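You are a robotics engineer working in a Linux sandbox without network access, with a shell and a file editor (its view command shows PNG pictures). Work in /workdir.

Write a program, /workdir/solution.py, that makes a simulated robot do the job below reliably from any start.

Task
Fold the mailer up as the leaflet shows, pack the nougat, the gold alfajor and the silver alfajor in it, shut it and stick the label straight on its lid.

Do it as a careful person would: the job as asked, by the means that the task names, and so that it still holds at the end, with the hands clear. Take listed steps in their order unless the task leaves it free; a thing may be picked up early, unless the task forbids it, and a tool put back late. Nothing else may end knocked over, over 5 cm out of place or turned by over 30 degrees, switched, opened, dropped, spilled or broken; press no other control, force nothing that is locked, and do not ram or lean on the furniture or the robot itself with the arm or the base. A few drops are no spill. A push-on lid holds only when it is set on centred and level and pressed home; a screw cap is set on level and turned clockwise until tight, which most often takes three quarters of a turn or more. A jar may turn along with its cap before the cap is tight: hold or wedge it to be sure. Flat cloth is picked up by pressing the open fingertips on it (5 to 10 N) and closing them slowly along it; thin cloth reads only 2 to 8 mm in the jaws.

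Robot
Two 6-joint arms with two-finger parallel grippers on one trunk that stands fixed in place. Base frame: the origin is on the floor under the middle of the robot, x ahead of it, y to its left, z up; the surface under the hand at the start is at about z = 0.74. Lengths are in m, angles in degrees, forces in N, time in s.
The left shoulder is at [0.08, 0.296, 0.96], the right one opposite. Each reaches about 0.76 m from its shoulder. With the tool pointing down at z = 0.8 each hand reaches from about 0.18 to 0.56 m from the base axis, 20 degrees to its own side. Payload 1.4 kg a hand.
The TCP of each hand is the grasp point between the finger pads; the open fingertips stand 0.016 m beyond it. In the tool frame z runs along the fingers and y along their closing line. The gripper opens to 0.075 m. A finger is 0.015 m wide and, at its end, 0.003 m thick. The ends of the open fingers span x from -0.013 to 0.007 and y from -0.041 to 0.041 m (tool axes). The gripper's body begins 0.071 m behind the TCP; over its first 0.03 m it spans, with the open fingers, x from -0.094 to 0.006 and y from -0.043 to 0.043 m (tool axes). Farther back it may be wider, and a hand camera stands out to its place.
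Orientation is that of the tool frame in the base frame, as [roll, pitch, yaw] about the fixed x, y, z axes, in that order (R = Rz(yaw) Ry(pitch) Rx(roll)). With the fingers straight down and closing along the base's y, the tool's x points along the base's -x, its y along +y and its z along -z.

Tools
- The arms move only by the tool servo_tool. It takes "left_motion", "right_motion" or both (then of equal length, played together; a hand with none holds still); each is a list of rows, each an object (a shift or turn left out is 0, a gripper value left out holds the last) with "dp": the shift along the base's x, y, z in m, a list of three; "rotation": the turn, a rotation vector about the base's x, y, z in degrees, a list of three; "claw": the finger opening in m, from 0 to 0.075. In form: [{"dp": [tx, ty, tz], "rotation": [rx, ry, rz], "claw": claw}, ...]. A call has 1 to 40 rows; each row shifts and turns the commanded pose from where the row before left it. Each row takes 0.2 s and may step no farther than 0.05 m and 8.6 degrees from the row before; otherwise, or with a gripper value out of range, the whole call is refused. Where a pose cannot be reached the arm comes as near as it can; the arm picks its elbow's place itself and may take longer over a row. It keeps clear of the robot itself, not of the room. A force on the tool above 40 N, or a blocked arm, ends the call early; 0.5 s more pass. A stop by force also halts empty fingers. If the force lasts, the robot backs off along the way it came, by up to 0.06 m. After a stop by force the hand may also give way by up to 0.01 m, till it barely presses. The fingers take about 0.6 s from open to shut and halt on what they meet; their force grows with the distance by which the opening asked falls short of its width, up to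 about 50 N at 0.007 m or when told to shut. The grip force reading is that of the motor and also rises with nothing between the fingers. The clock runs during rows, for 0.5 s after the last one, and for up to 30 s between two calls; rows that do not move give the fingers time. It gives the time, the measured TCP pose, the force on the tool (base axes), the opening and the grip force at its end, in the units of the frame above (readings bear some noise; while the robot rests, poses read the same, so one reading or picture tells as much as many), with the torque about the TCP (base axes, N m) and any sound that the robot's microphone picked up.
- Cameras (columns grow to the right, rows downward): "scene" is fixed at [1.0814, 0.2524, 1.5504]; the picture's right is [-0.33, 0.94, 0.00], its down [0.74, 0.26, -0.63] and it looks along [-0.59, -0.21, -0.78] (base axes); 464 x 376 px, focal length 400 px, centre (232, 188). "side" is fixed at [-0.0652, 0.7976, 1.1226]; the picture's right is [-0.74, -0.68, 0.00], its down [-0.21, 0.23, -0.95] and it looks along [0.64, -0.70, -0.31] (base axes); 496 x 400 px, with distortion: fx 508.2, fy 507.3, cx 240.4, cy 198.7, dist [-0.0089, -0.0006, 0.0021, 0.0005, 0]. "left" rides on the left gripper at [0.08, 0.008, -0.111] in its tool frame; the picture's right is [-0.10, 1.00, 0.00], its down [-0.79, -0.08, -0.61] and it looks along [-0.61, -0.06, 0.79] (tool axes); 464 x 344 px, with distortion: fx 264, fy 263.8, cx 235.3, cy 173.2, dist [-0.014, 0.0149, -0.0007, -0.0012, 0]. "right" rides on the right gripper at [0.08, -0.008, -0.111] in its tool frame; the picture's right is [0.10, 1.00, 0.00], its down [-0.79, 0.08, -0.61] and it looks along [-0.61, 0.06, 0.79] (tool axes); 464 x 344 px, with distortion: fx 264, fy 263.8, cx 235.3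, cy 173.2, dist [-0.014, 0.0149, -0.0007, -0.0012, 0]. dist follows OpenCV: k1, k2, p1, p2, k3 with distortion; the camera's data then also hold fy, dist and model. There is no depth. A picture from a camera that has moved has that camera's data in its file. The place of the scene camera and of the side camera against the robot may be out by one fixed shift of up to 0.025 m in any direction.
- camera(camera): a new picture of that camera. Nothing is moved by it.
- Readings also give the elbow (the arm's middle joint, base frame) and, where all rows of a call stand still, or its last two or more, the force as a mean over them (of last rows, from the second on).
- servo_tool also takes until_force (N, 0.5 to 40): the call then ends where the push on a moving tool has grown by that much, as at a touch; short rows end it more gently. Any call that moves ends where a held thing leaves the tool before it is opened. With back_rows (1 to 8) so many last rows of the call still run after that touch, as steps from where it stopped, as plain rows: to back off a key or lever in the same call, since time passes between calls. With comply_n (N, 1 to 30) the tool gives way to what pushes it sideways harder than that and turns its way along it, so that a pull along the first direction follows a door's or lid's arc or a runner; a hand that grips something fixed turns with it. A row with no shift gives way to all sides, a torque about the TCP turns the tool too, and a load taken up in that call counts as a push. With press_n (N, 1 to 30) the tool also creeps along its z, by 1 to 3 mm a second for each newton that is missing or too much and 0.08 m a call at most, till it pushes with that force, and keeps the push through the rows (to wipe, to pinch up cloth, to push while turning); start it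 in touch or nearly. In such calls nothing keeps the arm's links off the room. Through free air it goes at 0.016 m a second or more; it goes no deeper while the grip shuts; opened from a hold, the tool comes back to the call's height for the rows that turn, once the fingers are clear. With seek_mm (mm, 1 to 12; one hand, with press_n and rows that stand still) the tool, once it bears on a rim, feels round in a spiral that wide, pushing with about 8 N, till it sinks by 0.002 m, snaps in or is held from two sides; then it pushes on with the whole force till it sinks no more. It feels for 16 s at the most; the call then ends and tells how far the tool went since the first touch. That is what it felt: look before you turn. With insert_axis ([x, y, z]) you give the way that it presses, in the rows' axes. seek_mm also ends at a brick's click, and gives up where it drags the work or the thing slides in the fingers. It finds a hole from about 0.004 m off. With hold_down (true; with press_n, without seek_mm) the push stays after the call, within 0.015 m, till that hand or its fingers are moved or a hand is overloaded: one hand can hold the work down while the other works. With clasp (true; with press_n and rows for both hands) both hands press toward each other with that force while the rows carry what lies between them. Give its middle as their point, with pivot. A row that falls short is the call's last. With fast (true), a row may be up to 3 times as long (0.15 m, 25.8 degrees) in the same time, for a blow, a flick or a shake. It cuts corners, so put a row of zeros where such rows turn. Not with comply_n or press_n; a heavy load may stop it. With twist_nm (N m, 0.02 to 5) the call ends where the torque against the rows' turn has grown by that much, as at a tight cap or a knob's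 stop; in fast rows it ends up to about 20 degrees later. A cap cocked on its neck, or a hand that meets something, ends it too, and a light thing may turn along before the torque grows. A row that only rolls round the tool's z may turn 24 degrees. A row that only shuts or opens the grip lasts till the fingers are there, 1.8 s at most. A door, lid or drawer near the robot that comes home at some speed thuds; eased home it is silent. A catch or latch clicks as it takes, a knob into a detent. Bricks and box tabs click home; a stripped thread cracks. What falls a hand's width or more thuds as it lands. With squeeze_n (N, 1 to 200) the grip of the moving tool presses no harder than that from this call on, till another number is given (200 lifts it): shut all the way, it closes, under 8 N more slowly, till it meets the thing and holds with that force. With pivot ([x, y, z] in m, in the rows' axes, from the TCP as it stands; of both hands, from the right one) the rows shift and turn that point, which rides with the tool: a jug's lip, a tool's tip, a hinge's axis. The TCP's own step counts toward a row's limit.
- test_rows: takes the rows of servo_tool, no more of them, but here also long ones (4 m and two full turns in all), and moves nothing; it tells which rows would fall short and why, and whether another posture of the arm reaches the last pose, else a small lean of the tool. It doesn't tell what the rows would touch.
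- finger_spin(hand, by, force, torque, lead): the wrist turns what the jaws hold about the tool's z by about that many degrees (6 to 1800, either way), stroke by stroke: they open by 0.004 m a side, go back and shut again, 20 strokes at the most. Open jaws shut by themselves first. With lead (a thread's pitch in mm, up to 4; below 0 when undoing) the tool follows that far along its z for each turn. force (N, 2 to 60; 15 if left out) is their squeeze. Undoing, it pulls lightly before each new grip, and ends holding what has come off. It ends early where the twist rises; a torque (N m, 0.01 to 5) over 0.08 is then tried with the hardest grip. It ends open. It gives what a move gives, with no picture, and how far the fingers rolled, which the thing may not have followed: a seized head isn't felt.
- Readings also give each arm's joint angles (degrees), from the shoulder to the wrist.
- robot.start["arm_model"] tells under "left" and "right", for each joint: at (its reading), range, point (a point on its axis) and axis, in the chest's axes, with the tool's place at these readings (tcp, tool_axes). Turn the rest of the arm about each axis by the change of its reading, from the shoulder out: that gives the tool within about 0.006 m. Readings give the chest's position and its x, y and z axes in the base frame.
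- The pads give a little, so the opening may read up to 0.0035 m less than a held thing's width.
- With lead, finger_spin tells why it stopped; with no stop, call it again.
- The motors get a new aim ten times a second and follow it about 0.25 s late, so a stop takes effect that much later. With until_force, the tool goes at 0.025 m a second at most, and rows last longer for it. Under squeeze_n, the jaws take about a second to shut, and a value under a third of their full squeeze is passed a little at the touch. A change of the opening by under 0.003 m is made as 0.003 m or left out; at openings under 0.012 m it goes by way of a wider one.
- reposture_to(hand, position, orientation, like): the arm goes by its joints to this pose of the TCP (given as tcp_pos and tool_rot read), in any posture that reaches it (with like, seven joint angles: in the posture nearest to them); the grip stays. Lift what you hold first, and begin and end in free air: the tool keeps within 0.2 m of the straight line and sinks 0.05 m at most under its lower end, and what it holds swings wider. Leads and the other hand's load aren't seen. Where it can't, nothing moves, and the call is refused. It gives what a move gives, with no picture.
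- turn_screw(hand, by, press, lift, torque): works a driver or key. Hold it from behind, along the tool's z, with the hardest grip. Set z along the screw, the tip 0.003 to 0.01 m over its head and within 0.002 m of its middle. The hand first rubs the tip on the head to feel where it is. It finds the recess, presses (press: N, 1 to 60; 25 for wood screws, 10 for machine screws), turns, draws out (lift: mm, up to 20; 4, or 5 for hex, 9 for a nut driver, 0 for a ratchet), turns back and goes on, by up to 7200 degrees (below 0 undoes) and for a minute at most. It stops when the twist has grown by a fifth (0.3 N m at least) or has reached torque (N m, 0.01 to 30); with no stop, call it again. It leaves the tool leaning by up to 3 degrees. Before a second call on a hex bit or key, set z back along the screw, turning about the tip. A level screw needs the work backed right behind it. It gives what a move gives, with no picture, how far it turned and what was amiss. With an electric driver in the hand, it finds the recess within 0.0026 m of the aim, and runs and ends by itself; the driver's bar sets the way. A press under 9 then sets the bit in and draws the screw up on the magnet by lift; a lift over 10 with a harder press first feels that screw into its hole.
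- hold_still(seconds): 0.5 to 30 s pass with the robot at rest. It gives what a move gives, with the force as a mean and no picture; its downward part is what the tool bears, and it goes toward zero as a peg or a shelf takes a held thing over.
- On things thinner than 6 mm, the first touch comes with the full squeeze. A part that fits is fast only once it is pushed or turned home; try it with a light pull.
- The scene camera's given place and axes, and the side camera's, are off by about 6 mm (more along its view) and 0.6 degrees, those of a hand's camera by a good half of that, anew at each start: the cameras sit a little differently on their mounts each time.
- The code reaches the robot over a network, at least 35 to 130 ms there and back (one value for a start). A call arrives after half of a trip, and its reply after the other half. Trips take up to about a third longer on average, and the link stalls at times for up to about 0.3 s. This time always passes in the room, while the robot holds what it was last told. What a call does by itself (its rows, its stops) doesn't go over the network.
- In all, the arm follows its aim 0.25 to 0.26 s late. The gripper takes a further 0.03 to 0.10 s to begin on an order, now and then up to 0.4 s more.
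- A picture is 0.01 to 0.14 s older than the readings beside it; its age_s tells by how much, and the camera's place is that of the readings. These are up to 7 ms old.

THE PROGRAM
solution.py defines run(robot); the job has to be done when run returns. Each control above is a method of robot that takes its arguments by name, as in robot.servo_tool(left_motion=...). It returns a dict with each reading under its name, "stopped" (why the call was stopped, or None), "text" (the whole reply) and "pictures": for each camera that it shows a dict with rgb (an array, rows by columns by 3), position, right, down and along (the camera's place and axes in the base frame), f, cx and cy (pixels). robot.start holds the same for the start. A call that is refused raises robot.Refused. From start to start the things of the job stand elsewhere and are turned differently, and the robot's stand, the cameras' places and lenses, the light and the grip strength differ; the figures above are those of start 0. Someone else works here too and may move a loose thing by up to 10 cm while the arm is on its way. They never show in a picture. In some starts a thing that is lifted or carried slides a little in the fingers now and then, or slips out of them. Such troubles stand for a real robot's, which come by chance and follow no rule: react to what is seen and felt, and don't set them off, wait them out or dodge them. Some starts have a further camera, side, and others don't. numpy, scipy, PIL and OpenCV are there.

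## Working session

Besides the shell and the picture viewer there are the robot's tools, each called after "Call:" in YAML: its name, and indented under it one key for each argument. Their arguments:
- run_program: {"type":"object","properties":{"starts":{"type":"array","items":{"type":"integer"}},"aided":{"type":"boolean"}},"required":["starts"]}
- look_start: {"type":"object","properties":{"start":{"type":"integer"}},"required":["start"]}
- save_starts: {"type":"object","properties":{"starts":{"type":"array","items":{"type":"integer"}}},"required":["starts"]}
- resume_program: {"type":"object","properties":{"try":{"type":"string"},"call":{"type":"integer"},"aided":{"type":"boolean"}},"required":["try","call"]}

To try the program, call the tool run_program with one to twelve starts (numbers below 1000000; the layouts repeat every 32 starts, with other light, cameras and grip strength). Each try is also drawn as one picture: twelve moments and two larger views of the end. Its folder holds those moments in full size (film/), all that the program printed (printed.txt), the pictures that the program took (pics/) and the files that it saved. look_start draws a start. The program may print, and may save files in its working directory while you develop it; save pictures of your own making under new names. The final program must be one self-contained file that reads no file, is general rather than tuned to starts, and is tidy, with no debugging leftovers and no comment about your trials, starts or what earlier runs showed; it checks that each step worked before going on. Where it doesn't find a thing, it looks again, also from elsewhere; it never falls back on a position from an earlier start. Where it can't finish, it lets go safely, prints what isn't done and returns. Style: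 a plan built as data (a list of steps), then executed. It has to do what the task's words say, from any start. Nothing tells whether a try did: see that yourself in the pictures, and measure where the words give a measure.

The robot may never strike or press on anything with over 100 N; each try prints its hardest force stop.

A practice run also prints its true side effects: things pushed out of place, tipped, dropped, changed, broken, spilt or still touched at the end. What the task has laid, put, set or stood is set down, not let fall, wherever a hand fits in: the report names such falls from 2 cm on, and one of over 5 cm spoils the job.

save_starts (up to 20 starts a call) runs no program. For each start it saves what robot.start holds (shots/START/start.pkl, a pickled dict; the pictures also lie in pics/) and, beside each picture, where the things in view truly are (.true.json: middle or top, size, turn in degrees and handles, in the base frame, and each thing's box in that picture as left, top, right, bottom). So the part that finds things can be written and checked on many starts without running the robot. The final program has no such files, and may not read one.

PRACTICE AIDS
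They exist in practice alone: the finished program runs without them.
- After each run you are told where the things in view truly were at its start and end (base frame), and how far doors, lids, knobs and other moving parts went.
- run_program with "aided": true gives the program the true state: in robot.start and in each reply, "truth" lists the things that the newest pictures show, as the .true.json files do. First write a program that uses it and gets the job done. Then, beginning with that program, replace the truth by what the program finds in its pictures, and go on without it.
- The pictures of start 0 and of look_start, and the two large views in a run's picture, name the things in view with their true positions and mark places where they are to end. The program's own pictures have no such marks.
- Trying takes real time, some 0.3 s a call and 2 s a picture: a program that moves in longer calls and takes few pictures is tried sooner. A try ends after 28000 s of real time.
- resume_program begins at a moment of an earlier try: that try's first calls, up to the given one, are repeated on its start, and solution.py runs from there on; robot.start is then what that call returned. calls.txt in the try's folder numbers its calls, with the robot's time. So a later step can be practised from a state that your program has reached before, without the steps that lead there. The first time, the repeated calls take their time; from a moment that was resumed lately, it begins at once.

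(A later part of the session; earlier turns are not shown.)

View /tmp/m.png

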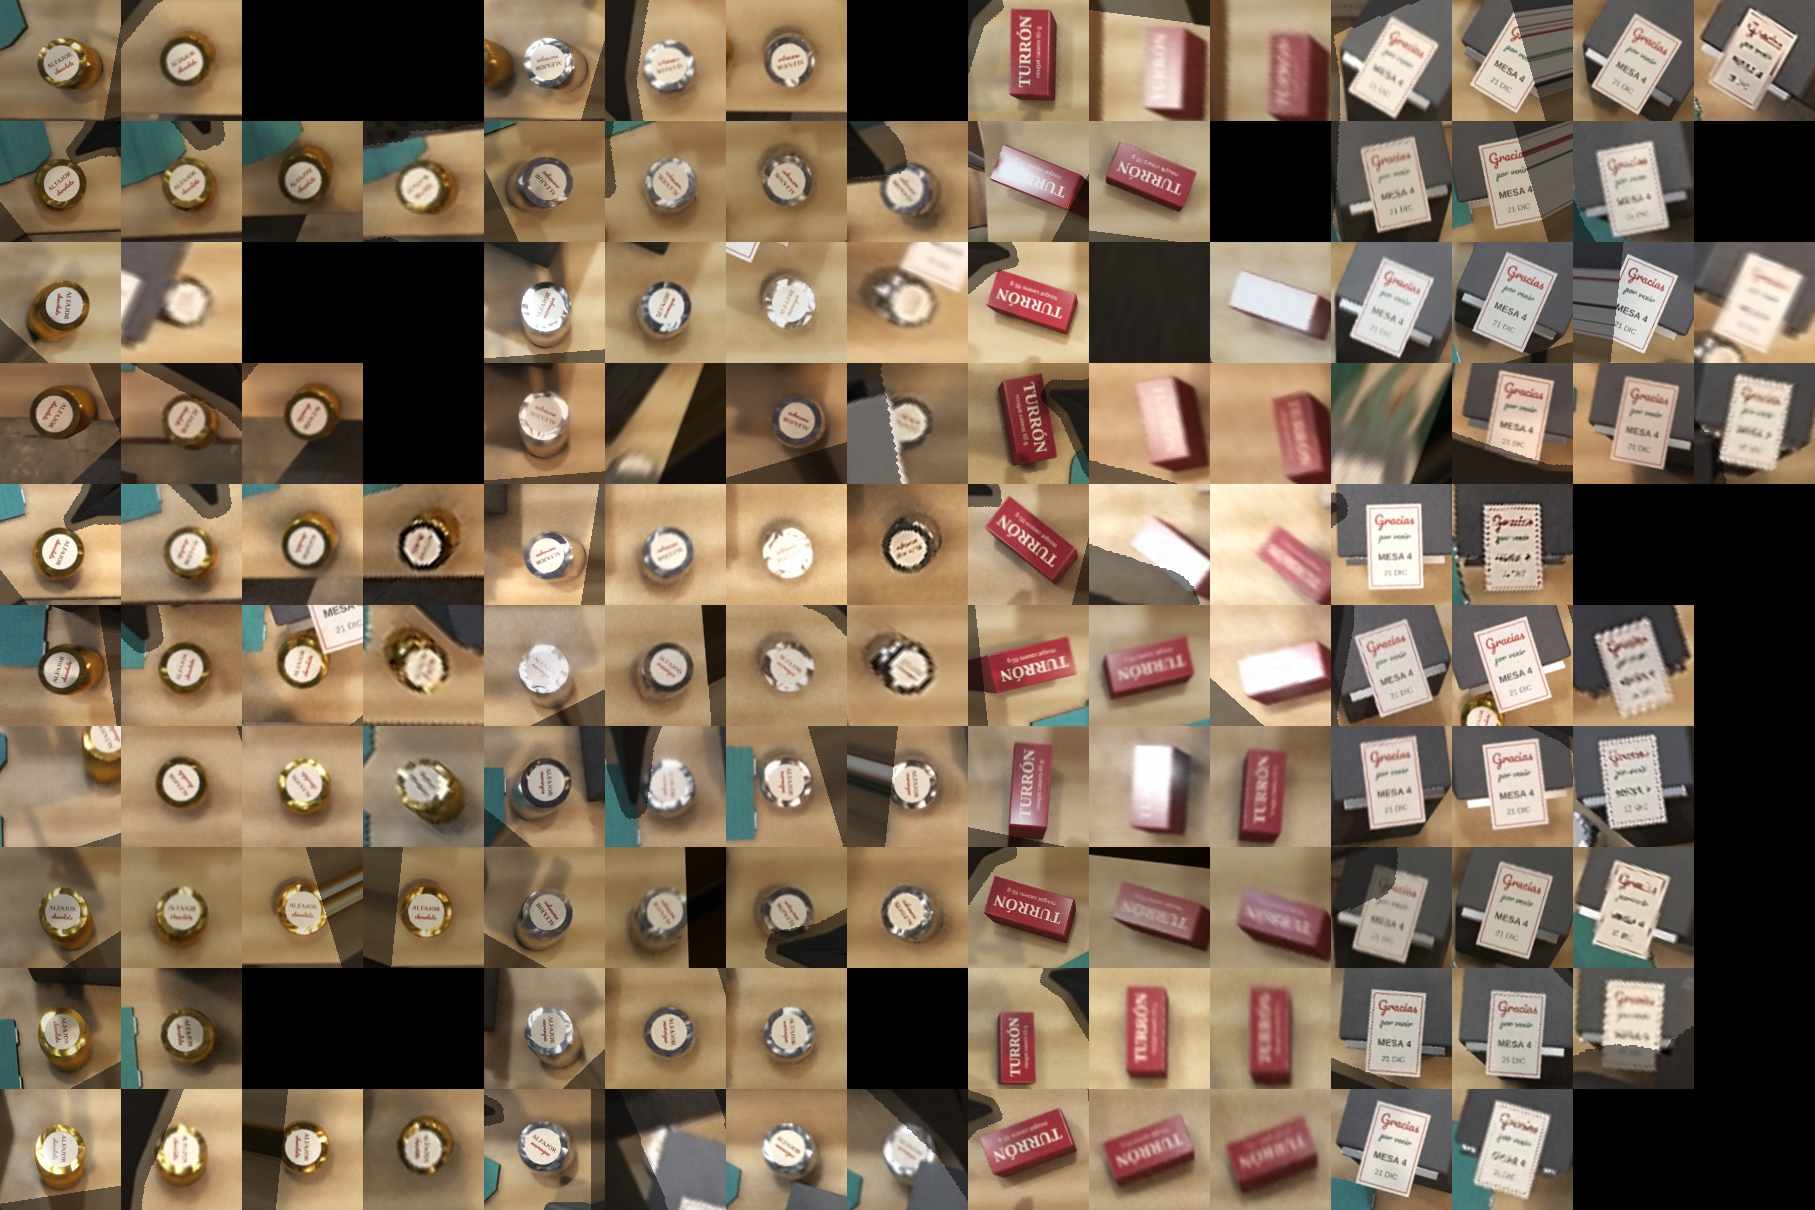

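```bash
kill -- -$(cat /tmp/bash_jobs.1000/ed14bfd58303/pid) 2>/dev/null; cat /tmp/bash_jobs.1000/ed14bfd58303/stdout | tail -50; cat /tmp/bash_jobs.1000/ed14bfd58303/stderr | tail; cd /workdir; wc -l src/*.py exp/*.py devhead.py; ps aux | grep python | head
```

```text
   187 src/a_geom.py
   143 src/b_model.py
   314 src/c_vision.py
   127 src/c_wares.py
   297 src/d_robot.py
   100 src/e_calib.py
   184 src/f_plan.py
   115 src/g_job.py
   478 src/h_fold.py
   138 src/i_pack.py
   244 src/j_shut.py
   109 src/k_label.py
    15 exp/arms.py
    26 exp/arms_a.py
    20 exp/arms_b.py
    21 exp/body.py
    53 exp/body2.py
    24 exp/body3.py
    11 exp/cal.py
    19 exp/cal1.py
    34 exp/cal2.py
    21 exp/col.py
    10 exp/data.py
    26 exp/drive.py
    13 exp/edge.py
     8 exp/find1.py
    17 exp/finger.py
    43 exp/finger2.py
    23 exp/grip.py
    22 exp/ident.py
    21 exp/ident_a.py
    21 exp/ident_b.py
     6 exp/l1.py
    22 exp/lay.py
    41 exp/offline.py
   109 exp/old_crease.py
    65 exp/outline.py
    19 exp/p1.py
    23 exp/p10.py
    27 exp/p2.py
    40 exp/p3.py
    36 exp/p4.py
    10 exp/p5.py
    17 exp/p6.py
    29 exp/p7.py
    20 exp/p8.py
    24 exp/p9.py
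    23 exp/r1.py
    14 exp/r2.py
    21 exp/r3.py
    12 exp/r4.py
    15 exp/r5.py
    17 exp/r6.py
    33 exp/r7.py
    21 exp/r8.py
    20 exp/r9.py
    11 exp/recal.py
    13 exp/s1.py
    11 exp/s2.py
    10 exp/s3.py
    44 exp/servo1.py
    16 exp/steps.py
    34 exp/sv.py
    16 exp/top.py
   124 devhead.py
  3827 total
agent     9753 97.4  0.0      0     0 ?        Z    19:02  10:27 [python3.13] <defunct>
agent     9787  0.0  0.0   4320  2640 ?        S    19:13   0:00 grep python
```

```bash
cd /workdir; cat src/c_wares.py; cat /tmp/t.py; cat exp/data.py; cat exp/sv.py
```

```text
# ---------------------------------------------------------------- finding the other things

TABLE = 0.74
LABEL_LENGTH, LABEL_WIDTH = 0.085, 0.055
TABLE_MIDDLE, TABLE_HALVES = vec(0.5, 0, TABLE), vec(0.42, 0.62)


def rectangle(length, width):
    return np.array([(1, 1), (-1, 1), (-1, -1), (1, -1)]) * (length / 2, width / 2)


DISC = np.array([(math.cos(a), math.sin(a)) for a in np.radians(range(0, 360, 10))])
# Each thing's half sizes, the outline of its top, the tints of its middle and its rim, and the turns that it may have.
LOOKS = {"nougat": (vec(0.0425, 0.02, 0.008), rectangle(0.085, 0.04), "red", "red", range(-90, 90, 12)),
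         "gold alfajor": (vec(0.0275, 0.0275, 0.009), DISC * 0.025, "grey", "yellow", (0,)),
         "silver alfajor": (vec(0.0275, 0.0275, 0.009), DISC * 0.025, "grey", "grey", (0,)),
         "label": (vec(LABEL_LENGTH, LABEL_WIDTH, 0) / 2, rectangle(LABEL_LENGTH, LABEL_WIDTH), "white", "white", range(-60, 61, 10))}


def ramp(value, low, high):
    return np.clip((value - low) / (high - low), 0, 1)


class Patch:
    """A piece of a plane as a view shows it from straight above."""

    def __init__(self, view, frame, halves, cell):
        self.frame, self.cell = frame, cell
        self.grid = np.stack(np.meshgrid(*(np.arange(-n, n + 1) * cell for n in np.round(np.asarray(halves) / cell)), [0.0], indexing="ij"), -1)[:, :, 0]
        pixels, depth = view.project(apply(frame, self.grid.reshape(-1, 3)))
        pixels = pixels.reshape(*self.grid.shape[:2], 2)
        self.seen = view.within(pixels, 2) & (depth.reshape(pixels.shape[:2]) > 0.05) & (sample(view.hidden, pixels) == 0)
        self.colour, self.teal = np.log(sample(view.rgb, pixels) + 8), sample(view.teal, pixels)

    def tints(self, wood):
        """How much of each tint every cell shows, from 0 to 1, given the table's colour in this view."""
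        red, green, blue = np.moveaxis(cv2.GaussianBlur(self.colour, (0, 0), 0.7) - wood, -1, 0)
        plain, purple, light = 1 - ramp(self.teal, 0.3, 0.6), red + blue - 2 * green, ramp(green, -0.9, -0.5)
        grey = ramp(blue - red, 0.1, 0.28) * plain
        timber = (1 - ramp(np.abs(blue - red), 0.12, 0.22)) * (1 - ramp(np.abs(purple), 0.15, 0.25)) * light
        tints = {"grey": grey, "white": grey * light, "yellow": ramp(green - blue, 0.08, 0.3), "red": np.maximum(ramp(purple, 0.2, 0.5), 0.6 * grey * light),
                 "bare": np.maximum(timber, 1 - plain)}
        return {name: (tint * self.seen).astype(np.float32) for name, tint in tints.items()}

    def edges(self):
        """The edges' strength, times the cosine and the sine of twice their direction."""
        smooth = cv2.GaussianBlur(self.colour, (0, 0), 0.8)
        gx, gy = (cv2.Sobel(smooth, cv2.CV_32F, *d) / (8000 * self.cell) for d in ((0, 1), (1, 0)))
        doubled = ((gx + 1j * gy) ** 2).sum(-1)
        doubled *= self.seen * ramp(np.abs(doubled) ** 0.25, 0.1, 0.5) / (np.abs(doubled) + 1e-9)
        return doubled.real.astype(np.float32), doubled.imag.astype(np.float32)


def wood_colour(view):
    """The logarithm of the table's colour in a view."""
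    patch = Patch(view, pose(TABLE_MIDDLE), (0.22, 0.45), 0.008)
    colours = patch.colour[patch.seen & (patch.teal < 0.2)]
    if len(colours) < 50:
        return np.log(vec(200, 160, 105))
    colours = colours[colours[:, 1] >= np.percentile(colours[:, 1], 85) - 0.5]
    return np.median(colours[colours[:, 2] - colours[:, 0] <= np.percentile(colours[:, 2] - colours[:, 0], 65)], 0)


def stencils(outline, turn, foot, cell):
    """Weights over a thing's middle, its rim, its surroundings and its edges. Foot is where its base shows beside its top."""
    half = int(np.abs(outline).max() * 1.3 / cell + (np.linalg.norm(foot) + 0.014) / cell)
    top = outline @ rot(EZ, turn)[:2, :2].T
    hull = cv2.convexHull(np.float32(np.vstack([top, top + foot])))[:, 0]
    fine = 4 * (2 * half + 1)

    def filled(polygon):
        image = np.zeros((fine, fine), np.uint8)
        cv2.fillConvexPoly(image, np.round((polygon[:, ::-1] / cell * 4 + fine / 2 - 0.5) * 8).astype(np.int32), 255, shift=3)
        return cv2.resize(image, (2 * half + 1,) * 2, interpolation=cv2.INTER_AREA) / np.float32(255)

    middle, face, whole = filled(top * 0.72), filled(top), filled(hull)
    beyond = cv2.distanceTransform(np.uint8(whole < 0.5), cv2.DIST_L2, 3) * cell
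    areas = [middle, face - middle, np.float32((beyond > 0.004) & (beyond < 0.013))]
    slopes = [cv2.Sobel(area, cv2.CV_32F, 0, 1) + 1j * cv2.Sobel(area, cv2.CV_32F, 1, 0) for area in [face, whole] + [middle, middle] * (len(outline) > 4)]
    lines = sum(slope ** 2 / (np.abs(slope) + 1e-9) for slope in slopes) / sum(np.abs(slope).sum() for slope in slopes)
    return [area / area.sum() for area in areas] + [np.float32(lines.real), np.float32(lines.imag)]


def match(view, name, frame, halves, cell, turns, solid=False):
    """Where on the plane of this frame a view shows the top of a thing best: how well, from 0 to 1, and its frame there."""
    size, outline, middle, rim, _ = LOOKS[name]
    patch = Patch(view, frame, halves, cell)
    tints, sight = patch.tints(wood_colour(view)), apply(inv(frame), view.pose[:3, 3])
    layers = [tints[middle], tints[rim], np.maximum(tints[rim], 0.5 * ~patch.seen).astype(np.float32), *patch.edges()]
    best = (0.0, frame)
    for turn in turns:
        weights = stencils(outline, turn, solid * 2 * size[2] * sight[:2] / sight[2], cell)
        inner, outer, around, *edges = (cv2.filter2D(layer, -1, weight, borderType=cv2.BORDER_CONSTANT) for layer, weight in zip(layers, weights))
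        score = np.sqrt(np.maximum(np.minimum(inner, outer * 1.3) - 0.7 * around, 0) * np.maximum(sum(edges), 0))
        place = np.unravel_index(score.argmax(), score.shape)
        if score[place] > best[0]:
            best = (float(score[place]), frame @ pose(patch.grid[place], rot(EZ, turn)))
    return best


def spot(view, name, frame, halves, turns):
    """A rough search followed by a fine one."""
    score, frame = match(view, name, frame, halves, 0.003, turns)
    for reach, step in ((8, 4), (3, 1)) if score > 0.15 else ():
        score, frame = match(view, name, frame, (0.075, 0.075), 0.001, np.arange(-reach, reach + 1, step) if len(turns) > 1 else (0,), True)
    return score, frame


def best_corner(gains, cell, towards):
    """The corner of the quarter of the table's plane, reaching toward these signs, that holds the greatest gains."""
    sums = gains[::-towards[0], ::-towards[1]].cumsum(0).cumsum(1)[::-towards[0], ::-towards[1]]
    return TABLE_MIDDLE[:2] + (np.array(np.unravel_index(sums.argmax(), sums.shape)) - np.array(sums.shape) // 2) * cell


def find_bounds(views, cell=0.005):
    """The table's near left corner, and that of the leaflet, behind which no view shows bare table."""
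    patches = [Patch(view, pose(TABLE_MIDDLE), TABLE_HALVES, cell) for view in views]
    bare = np.array([patch.tints(wood_colour(view))["bare"] for view, patch in zip(views, patches)]).sum(0)
    seen = np.sum([patch.seen for patch in patches], 0)
    x, y, _ = np.moveaxis(patches[0].grid + TABLE_MIDDLE, -1, 0)
    share = bare / np.maximum(seen, 1)
    table = best_corner((share - 0.6) * np.minimum(seen, 2) * ((x < 0.42) | (y > 0.2)) * (y > -0.45), cell, (1, -1))
    leaflet = best_corner((0.45 - share) * np.minimum(seen, 3) * (y > -0.4) * (y < table[1]), cell, (1, -1))
    find_bounds.share = share  #dev
    return table, leaflet
exec(open('/workdir/exp/data.py').read())
ims=[];lab=[]
for f in FILES:
    D=data(f); t=time.time(); s=f.split('_')[-1][:8]
    tb,lf=find_bounds(D['survey']); im=cv2.cvtColor((find_bounds.share[::-1,::-1]*255).astype('u1'),cv2.COLOR_GRAY2RGB)
    for c,col in ((tb,(255,0,0)),(lf,(0,255,0))): cv2.drawMarker(im,(int((0.62-c[1])/0.005),int((0.92-c[0])/0.005)),col,0,40)
    ims.append(cv2.resize(im,None,fx=1.45,fy=1.45)); lab.append(s); print(s,tb,lf,D['truth'].get('leaflet',{}).get('centre'))
    for name in LOOKS:
        T=D['truth'][name]; c=apply(D['to_mine'],T['centre']); top=0.815 if name=='label' else TABLE+2*LOOKS[name][0][2]; out=''
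        for v in D['survey']+D.get(name,[]):
            sc,fr=spot(v,name,pose((0.5,0,top)),TABLE_HALVES,LOOKS[name][4]); e=np.linalg.norm((fr[:3,3]-c)[:2])*1e3
            out+=' %.2f/%s'%(sc,('%.0f'%e+(',%.0f'%wrap(yaw_of(fr)-yaw_of(D['to_mine'])-T['yaw']-90*(name=='label'),180) if 'alf' not in name else '')) if e<25 else 'X')
        print('   ',name[:6],out)
    print('   %.0f s'%(time.time()-t))
tile(ims,'/tmp/m.png',5,lab)
exec(open('/workdir/exp/offline.py').read().split("if __name__")[0])
def unslim(d):
    v=View(dict(rgb=d['rgb'],f=d['focal'][0],fy=d['focal'][1],cx=d['centre'][0],cy=d['centre'][1],dist=d['dist'],position=d['pose'][:3,3],right=d['pose'][:3,0],down=d['pose'][:3,1],along=d['pose'][:3,2]))
    v.hidden,v.name,v.card_green=d['hidden'],d['name'],d['card_green']; return v
def data(path):
    D=pickle.load(open(path,'rb'))
    for k,v in D.items():
        if isinstance(v,list): D[k]=[unslim(d) for d in v]
    return D
FILES=sorted(glob.glob('/workdir/runs/*/data.pkl'))
SURVEY = [((0.26, 0.3, 0), (0.26, -0.22, 0)), ((0.55, 0.42, 85), (0.47, -0.18, 85)), ((0.64, 0.28, 0), (0.56, -0.2, 0)), ((0.55, 0.08, -85), (0.48, -0.43, -85))]
def vantage(hand, point, turn, height=0.24):
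    """The most upright pose within reach from which the hand's camera sees a point on the table."""
    point = vec(*point[:2], TABLE)
    for lean in range(-20, 45, 3):
        tool = looking_at(point, rot(rot(EZ, bearing(hand, point)) @ EY, -lean) @ facing(bearing(hand, point) + turn, -abs(turn) / 9), height)
        if posed_balls(hand, tool, 0)[1].max() < 0.6:
            break
    return Stop(tool, 0.0)
def survey_views(rig):
    views=[rig.view(rig.fixed[0])]
    for pair in SURVEY:
        rig.move({hand: vantage(hand, s, s[2]) for hand, s in zip(rig.hands.values(), pair)}, 0.25, free=True)
        views+=[rig.view(name) for name in SIDES]
    return views
def slim(v):
    return dict(rgb=v.rgb.astype('u1'),hidden=v.hidden,pose=v.pose,focal=v.focal,centre=v.centre,dist=v.dist,name=v.name,card_green=v.card_green)
def run(robot):
    rig=Rig(Counted(robot)); job=Job(rig); T=all_truth(rig.robot)
    job.mailer=calibrate(rig); true_fixtures(job,T); save(job,'0')
    D={'survey':[slim(v) for v in survey_views(rig)],'to_mine':job.to_mine,'mailer':job.mailer.frame}
    T=all_truth(rig.robot); D['truth']=T
    job.label=job.fixtures.pop('label')[0]@pose(r=rot(EZ,90))
    job.fixtures['label feeder']=(job.label@pose((0.041,0,-0.0375)),vec(0.06,0.06,0.0375))
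    for name,side in (('nougat','left'),('gold alfajor','right'),('silver alfajor','right')):
        if name not in job.things: continue
        a=Pick(name,side)
        if job.plan(a)[0]>0.7: a=Drag(name,side)
        worst,p,way=job.plan(a)
        try:
            job.travel({job.other(way[0]):parked(job.other(way[0])),**a.script(job,p,*way)[0].stops})
            D[name]=[slim(rig.view(side))]
        except Unfinished as e: print(e)
    pickle.dump(D,open('data.pkl','wb'))
```

```bash
cd /workdir; cat src/a_geom.py | grep -n "^def \|^class \|^[A-Z]" ; cat src/c_vision.py
```

```text
11:EX, EY, EZ = np.eye(3)
14:def vec(*a):
18:def unit(v):
23:def skew(v):
27:def rot_exp(v):
36:def rot_log(r):
41:def rot(axis, degrees):
47:def turned(r, v):
51:def pose(p=(0, 0, 0), r=np.eye(3)):
59:def inv(t):
63:def apply(t, points):
67:def turn_about(point, axis, degrees):
72:def gap(a, b):
77:def nudge(t, d):
81:def yaw_of(t):
85:def wrap(degrees, period=360.0):
89:DOWN = np.diag([-1.0, 1.0, -1.0])
92:class Chain:


# ---------------------------------------------------------------- pictures

def box_corners(xs, ys, zs):
    return [(x, y, z) for x in xs for y in ys for z in zs]


# A finger's cross sections in the tool frame: z, least x, greatest x, thickness.
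FINGER_SECTIONS = [(0.016, -0.007, 0.007, 0.003), (-0.011, -0.028, 0.007, 0.007), (-0.045, -0.056, 0.008, 0.020),
                   (-0.064, -0.098, 0.008, 0.024), (-0.080, -0.098, 0.008, 0.024)]


def gripper_pieces(opening):
    """Convex pieces of a gripper in its tool frame; the last two are the camera and its boom."""
    pieces = []
    for s in (1, -1):
        rings = [box_corners((back, front), (s * opening / 2, s * (opening / 2 + thick)), (z,))
                 for z, back, front, thick in FINGER_SECTIONS]
        pieces += [a + b for a, b in zip(rings, rings[1:])]
    pieces.append(box_corners((-0.096, 0.007), (-0.043, 0.043), (-0.071, -0.098)))
    pieces.append(box_corners((-0.096, -0.014), (-0.030, 0.030), (-0.098, -0.200)))
    pieces.append(box_corners((-0.014, 0.085), (-0.013, 0.013), (-0.118, -0.138)))
    pieces.append(box_corners((0.078, 0.112), (-0.022, 0.022), (-0.102, -0.136)))
    return [np.array(p) for p in pieces]


def sample(image, xy):
    """Bilinear samples of an image at an array (rows, columns, 2) of pixel places."""
    return cv2.remap(image, xy.astype(np.float32), None, cv2.INTER_LINEAR, borderMode=cv2.BORDER_REPLICATE)


class View:
    """A picture with the camera's pose, how uncertain that pose is, and what the robot hides in it."""

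    def __init__(self, picture):
        self.rgb = picture["rgb"].astype(np.float32)
        self.height, self.width = self.rgb.shape[:2]
        self.focal = vec(picture["f"], picture.get("fy", picture["f"]))
        self.centre = vec(picture["cx"], picture["cy"])
        self.dist = np.array(picture.get("dist", np.zeros(5)), float)
        u, _, vt = np.linalg.svd(np.array([picture["right"], picture["down"], picture["along"]]).T)
        self.given = pose(picture["position"], u @ vt)
        self.expect(self.given, np.diag([0.015] * 3 + [0.012] * 3) ** 2)
        smooth = cv2.GaussianBlur(self.rgb, (0, 0), 0.7)
        self.green = np.log((smooth[..., 1] + 8) / (smooth[..., 0] + 8))
        self.card_green = 0.53
        self.hidden = np.zeros((self.height, self.width), np.uint8)

    def expect(self, camera, covariance):
        self.prior, self.pose, self.covariance = camera, camera.copy(), covariance

    @property
    def teal(self):
        """About 1 on the card, 0 on grey things and below 0 on wood."""
        return 1 + (self.green - np.float32(self.card_green)) / np.float32(0.5)

    def project(self, points):
        """Pixel places and depths."""
        local = (np.atleast_2d(points) - self.pose[:3, 3]) @ self.pose[:3, :3]
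        depth = local[:, 2]
        x, y = np.clip(local[:, :2] / np.maximum(depth, 1e-3)[:, None], -3, 3).T
        k1, k2, p1, p2, k3 = self.dist
        r2 = np.minimum(x * x + y * y, 2.0)
        radial = 1 + r2 * (k1 + r2 * (k2 + r2 * k3))
        bent = np.c_[x * radial + 2 * p1 * x * y + p2 * (r2 + 2 * x * x), y * radial + p1 * (r2 + 2 * y * y) + 2 * p2 * x * y]
        return bent * self.focal + self.centre, depth

    def rays(self, pixels):
        """Directions in the base frame, of depth 1."""
        matrix = np.array([[self.focal[0], 0, self.centre[0]], [0, self.focal[1], self.centre[1]], [0, 0, 1]])
        flat = cv2.undistortPoints(np.asarray(pixels, float).reshape(-1, 1, 2), matrix, self.dist).reshape(-1, 2)
        return np.c_[flat, np.ones(len(flat))] @ self.pose[:3, :3].T

    def on_level(self, pixels, z):
        rays = self.rays(pixels)
        return self.pose[:3, 3] + rays * ((z - self.pose[2, 3]) / rays[:, 2])[:, None]

    def within(self, pixels, border=0):
        return (pixels >= border).all(-1) & (pixels <= vec(self.width, self.height) - 1 - border).all(-1)

    def hide(self, corners, margin):
        """Marks what a convex body covers."""
        pixels, depth = self.project(corners)
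        if depth.max() < 0.02:
            return
        near = depth > 0.01
        hull = cv2.convexHull(np.round(pixels[near]).astype(np.int32))
        cv2.fillConvexPoly(self.hidden, hull, 1)
        cv2.polylines(self.hidden, [hull], True, 1, int(np.clip(2 * margin * self.focal[0] / depth[near].mean(), 1, 80)))

    def steepness(self, points, normals):
        """How fast a pixel moves along its normal when the point moves."""
        local = (points - self.pose[:3, 3]) @ self.pose[:3, :3]
        n = normals * self.focal
        inner = np.c_[n, -(n * local[:, :2]).sum(1) / local[:, 2]] / local[:, 2:]
        return inner @ self.pose[:3, :3].T


def outline_in(view, poses):
    """The part of the mailer's silhouette that the view should show: panel, point, pixel and its outward normal."""
    turned = poses[EDGE_OWNER, :3, :3]
    points = np.einsum("nij,nj->ni", turned, EDGE_POINT) + poses[EDGE_OWNER, :3, 3]
    outward, face = np.einsum("nij,nj->ni", turned, EDGE_NORMAL), turned[:, :, 2]
    eye = view.pose[:3, 3]
    sight = points - eye
    across = np.cross(np.cross(face, outward), sight)
    across *= (np.sign((across * outward).sum(1)) / (np.linalg.norm(across, axis=1) + 1e-12))[:, None]
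    points = points + face * (np.sign((across * face).sum(1)) * CARD / 2)[:, None]
    pixels, depth = view.project(points)
    keep = view.within(pixels, 4) & (depth > 0.03)
    owner, points, pixels, depth, across, outward, face = (
        a[keep] for a in (EDGE_OWNER, points, pixels, depth, across, outward, face))
    pixel_size = (depth / view.focal[0])[:, None]
    along = view.project(points + np.cross(face, outward) * 1e-3)[0] - pixels
    normals = np.c_[-along[:, 1], along[:, 0]]
    length = np.linalg.norm(along, axis=1)
    normals /= (length + 1e-9)[:, None]
    normals *= np.sign(((view.project(points + across * 1e-3)[0] - pixels) * normals).sum(1))[:, None]
    weight = np.minimum(length * pixel_size[:, 0] / 1e-3, 1) * np.minimum(0.004 / pixel_size[:, 0] / 3, 1)
    count = len(points)
    met = cast(poses, eye, np.vstack([points + across * pixel_size * k for k in (0.7, 3.0)]))[0]
    free = (met[:count] < 0) & (met[count:] < 0) & (weight > 0.05)
    return tuple(a[free] for a in (owner, points, pixels, normals, weight))


def find_rims(view, pixels, normals, reach):
    """How far along each normal the card really ends, and where such an end was found."""
    steps = np.arange(-reach - 3, reach + 3.01, 0.5)
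    places = pixels[:, None] + steps[None, :, None] * normals[:, None]
    teal = sample(view.teal, places)
    unseen = (sample(view.hidden, places) > 0) | ~view.within(places)
    n = len(steps) - 12
    part = lambda a, k: a[:, 6 + k:6 + k + n]
    ends = (part(teal, 0) > 0.3) & (part(teal, 1) <= 0.3) & (part(teal, 5) < 0.25)
    ends &= np.maximum(part(teal, -3), part(teal, -6)) > 0.55
    ends &= ~(part(unseen, -4) | part(unseen, 0) | part(unseen, 5))
    distance = np.where(ends, np.abs(steps[6:6 + n]), np.inf)
    rows, best = np.arange(len(pixels)), distance.argmin(1)
    found = np.isfinite(distance[rows, best])
    window = best[:, None] + np.arange(13)
    colours = sample(view.rgb, places[rows[:, None], window])
    inside, outside = colours[:, 1], colours[:, 12]
    change = outside - inside
    share = ((colours - inside[:, None]) * change[:, None]).sum(2) / ((change * change).sum(1)[:, None] + 1)
    last = 11 - np.argmax(share[:, 11::-1] < 0.5, axis=1)
    a, b = share[rows, last], share[rows, last + 1]
    offset = steps[best + last] + 0.5 * np.clip((0.5 - a) / (b - a + 1e-6), 0, 1)
    seen = ~unseen[:, len(steps) // 2 - 4:len(steps) // 2 + 6].any(1)
    return offset, found, seen


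class Fit:
    """Moves a guess of the mailer and the cameras' poses until the outlines agree with the pictures."""

    def __init__(self, views, guess, shift=0.0, turn=0.0, slack=None):
        self.views, self.guess = views, guess
        self.mailer = guess.folded({})
        spread = np.zeros(len(NAMES))
        for name, degrees in (slack or {}).items():
            spread[INDEX[name]] = math.radians(degrees)
        self.spread = np.maximum(np.r_[shift, shift, math.radians(turn), spread[1:]], 1e-6)
        self.size = len(self.spread)
        self.covariance, self.agreement, self.support = None, [], np.zeros(len(NAMES))

    def drift(self):
        """How far the estimate has moved from the guess."""
        moved = gap(self.guess.frame, self.mailer.frame)
        return np.concatenate([moved[[0, 1, 5]], np.radians(self.mailer.angles - self.guess.angles)[1:]]
                              + [gap(v.prior, v.pose) for v in self.views])

    def step(self, reach):
        poses = self.mailer.poses()
        total = self.size + 6 * len(self.views)
        prior = np.zeros((total, total))
        prior[:self.size, :self.size] = np.diag(self.spread ** -2)
        pivots = np.einsum("nij,nj->ni", poses[:, :3, :3], CREASE_POINT) + poses[:, :3, 3]
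        axes = np.einsum("nij,nj->ni", poses[:, :3, :3], CREASE_AXIS)
        blocks, misses, weights = [np.zeros((0, total))], [np.zeros(0)], [np.zeros(0)]
        self.agreement, self.support = [], np.zeros(len(NAMES))
        for k, view in enumerate(self.views):
            own = slice(self.size + 6 * k, self.size + 6 * k + 6)
            prior[own, own] = np.linalg.inv(view.covariance)
            owner, points, pixels, normals, weight = outline_in(view, poses)
            if not len(points):
                self.agreement.append((0, 0))
                continue
            offset, found, seen = find_rims(view, pixels, normals, reach)
            close = found & (np.abs(offset) < 1.5)
            self.agreement.append((int(close.sum()), int((seen | close).sum())))
            np.add.at(self.support, owner[close], 1)
            owner, points, normals = owner[found], points[found], normals[found]
            g = view.steepness(points, normals)
            rows = np.zeros((len(g), total))
            rows[:, :2] = g[:, :2]
            rows[:, 2] = np.cross(points - self.mailer.frame[:3, 3], g)[:, 2]
            lever = np.cross(axes[None], points[:, None] - pivots[None])
            rows[:, 3:self.size] = ((lever * g[:, None]).sum(2) * CARRIED[owner])[:, 1:]
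            rows[:, own] = -np.c_[g, np.cross(points - view.pose[:3, 3], g)]
            blocks.append(rows)
            misses.append(offset[found])
            weights.append(weight[found])
        rows, miss, weight = np.vstack(blocks), np.concatenate(misses), np.concatenate(weights)
        scale, drift, change = max(0.7, reach / 4), self.drift(), np.zeros(total)
        for _ in range(3):
            robust = weight / (1 + ((miss - rows @ change) / scale) ** 2) / (2 * scale) ** 2
            normal = rows.T @ (rows * robust[:, None]) + prior
            change = np.linalg.solve(normal, rows.T @ (robust * miss) - prior @ drift)
        self.covariance = np.linalg.inv(normal)
        self.mailer.frame = nudge(self.mailer.frame, vec(change[0], change[1], 0, 0, 0, change[2]))
        self.mailer.angles[1:] += np.degrees(change[3:self.size])
        for k, view in enumerate(self.views):
            view.pose = nudge(view.pose, change[self.size + 6 * k:self.size + 6 * k + 6])

    def run(self, reach=24):
        for r in (40, 40, 32, 24, 24, 16, 16, 12, 8, 8, 5, 5, 3, 3, 3):
            if r <= reach:
                self.step(r)
        return self

    def doubt(self, name):
        """Standard deviation of a crease's angle, in degrees."""
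        return math.degrees(math.sqrt(self.covariance[2 + INDEX[name], 2 + INDEX[name]]))


def mismatch(views, mailer):
    """The area in m2 in which the views and the mailer's shape disagree on whether there is card."""
    area, poses = 0.0, mailer.poses()
    for view in views:
        drawn = np.zeros((view.height, view.width), np.uint8)
        for panel, outline in zip(poses, OUTLINES):
            pixels, depth = view.project(apply(panel, outline))
            if depth.min() > 0.02:
                cv2.fillPoly(drawn, [np.round(pixels * 4).astype(np.int32)], 1, shift=2)
        teal, seen = view.teal, view.hidden == 0
        wrong = (seen & (drawn > 0) & (teal < 0.15)).sum() + (seen & (drawn == 0) & (teal > 0.6)).sum()
        area += wrong * (np.linalg.norm(view.pose[:3, 3] - mailer.frame[:3, 3]) / view.focal[0]) ** 2
    return area


FINGER_CONTOUR = np.array([(0.008, 0.0236, -0.055), (0.0066, 0.007, -0.0112), (0.0067, 0.0022, 0.0146),
                           (0.0067, -0.0004, 0.0146), (-0.0068, -0.0003, 0.0146), (-0.056, 0.0018, -0.045)])


def mount_from_fingers(views, nominal, opening):
    """The camera's true pose in the tool frame, from where its own fingers show in these views."""
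    points, tangents = [], []
    for s in (1, -1):
        corners = FINGER_CONTOUR * (1, s, 1) + (0, s * opening / 2, 0)
        for a, b, count in zip(corners, corners[1:], (12, 8, 3, 5, 12)):
            points += [a + (b - a) * (k + 0.5) / count for k in range(count)]
            tangents += [unit(b - a)] * count
    points, tangents = np.array(points), np.array(tangents)
    slopes = [[cv2.Sobel(np.log(v.rgb + 8), cv2.CV_32F, *d) for d in ((1, 0), (0, 1))] for v in views]
    lens = copy.copy(views[0])
    spread = vec(0.0022, 0.0022, 0.004, 0.003, 0.003, 0.003)

    def pixels(x, at=points):
        lens.pose = nominal @ pose(x[:3], rot_exp(x[3:]))
        return lens.project(at)[0]

    def contrast(places, normals):
        return sum(np.sqrt(np.linalg.norm(sample(gx, places) * normals[..., :1] + sample(gy, places) * normals[..., 1:], axis=2))
                   for gx, gy in slopes)

    x = np.zeros(6)
    start = pixels(x)
    along = pixels(x, points + tangents * 1e-4) - start
    normals = np.c_[-along[:, 1], along[:, 0]] / np.linalg.norm(along, axis=1)[:, None]
    shifts = np.stack(np.meshgrid(*[np.arange(-20, 21.0)] * 2), -1).reshape(-1, 2)
    goal = np.vstack([start[part] + shifts[contrast(start[part] + shifts[:, None], normals[None, part]).sum(1).argmax()]
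                      for part in (slice(0, 40), slice(40, 80))])
    x = least_squares(lambda x: np.r_[(pixels(x) - goal).ravel() / 4, x / spread], x).x
    for reach in (3, 2, 2):
        steps = np.arange(-reach, reach + 0.01, 0.25)
        now = pixels(x)
        strength = contrast(now[:, None] + steps[None, :, None] * normals[:, None], normals[:, None]) ** 2
        weight = np.maximum(strength - 0.6 * strength.max(1, keepdims=True), 0)
        weight *= np.abs(steps - steps[strength.argmax(1)][:, None]) < 1.6
        goal = now + normals * ((weight * steps).sum(1) / (weight.sum(1) + 1e-9))[:, None]
        x = least_squares(lambda x: np.r_[((pixels(x) - goal) * normals).sum(1) / 0.5, x / spread], x, loss="soft_l1").x
    return nominal @ pose(x[:3], rot_exp(x[3:]))


def card_colour(view):
    """The greenest colour that covers a good part of the view, which is the card's; None if there is none."""
    red, green, blue = view.rgb.transpose(2, 0, 1)
    likely = (green > 60) & (view.green > 0.33) & (blue < 1.3 * green) & (blue > 0.7 * green) & (view.hidden == 0)
    likely = cv2.erode(likely.astype(np.uint8), np.ones((5, 5), np.uint8)) > 0
    return float(np.percentile(view.green[likely], 55)) if likely.sum() > 800 else None


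def find_blank(views, level):
    """A rough frame of the flat blank, by laying its shape over the table as the views show it."""
    cell = 0.005
    xs, ys = np.arange(-0.15, 1.15, cell), np.arange(-0.75, 0.85, cell)
    grid = np.stack(list(np.meshgrid(xs, ys, indexing="ij")) + [np.full((len(xs), len(ys)), level)], -1).reshape(-1, 3)
    votes = np.zeros((len(xs), len(ys)), np.float32)
    for view in views:
        pixels, depth = view.project(grid)
        pixels = pixels.reshape(len(xs), len(ys), 2)
        teal = sample(view.teal, pixels)
        seen = view.within(pixels) & (depth.reshape(teal.shape) > 0.05) & (sample(view.hidden, pixels) == 0)
        votes += seen * ((teal > 0.6) * 1.0 - (teal < -0.1) * 1.0).astype(np.float32)
    half = 62
    offsets = np.stack(np.meshgrid(*[np.arange(-half, half + 1) * cell] * 2, indexing="ij"), -1)
    best = (-np.inf, None)
    for yaw in range(-180, 180, 3):
        shape = (sample((PANEL_MAP >= 0).astype(np.float32), (offsets @ rot(EZ, yaw)[:2, :2] - MAP_ORIGIN) / MAP_STEP))
        shape = 1.5 * shape - 0.5 * cv2.dilate(shape, np.ones((11, 11), np.uint8))
        _, score, _, (j, i) = cv2.minMaxLoc(cv2.matchTemplate(votes, shape, cv2.TM_CCORR))
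        if score > best[0]:
            best = (score, pose((xs[i + half], ys[j + half], level), rot(EZ, yaw)))
    return best[1] if best[0] * cell ** 2 > 0.03 else None
```

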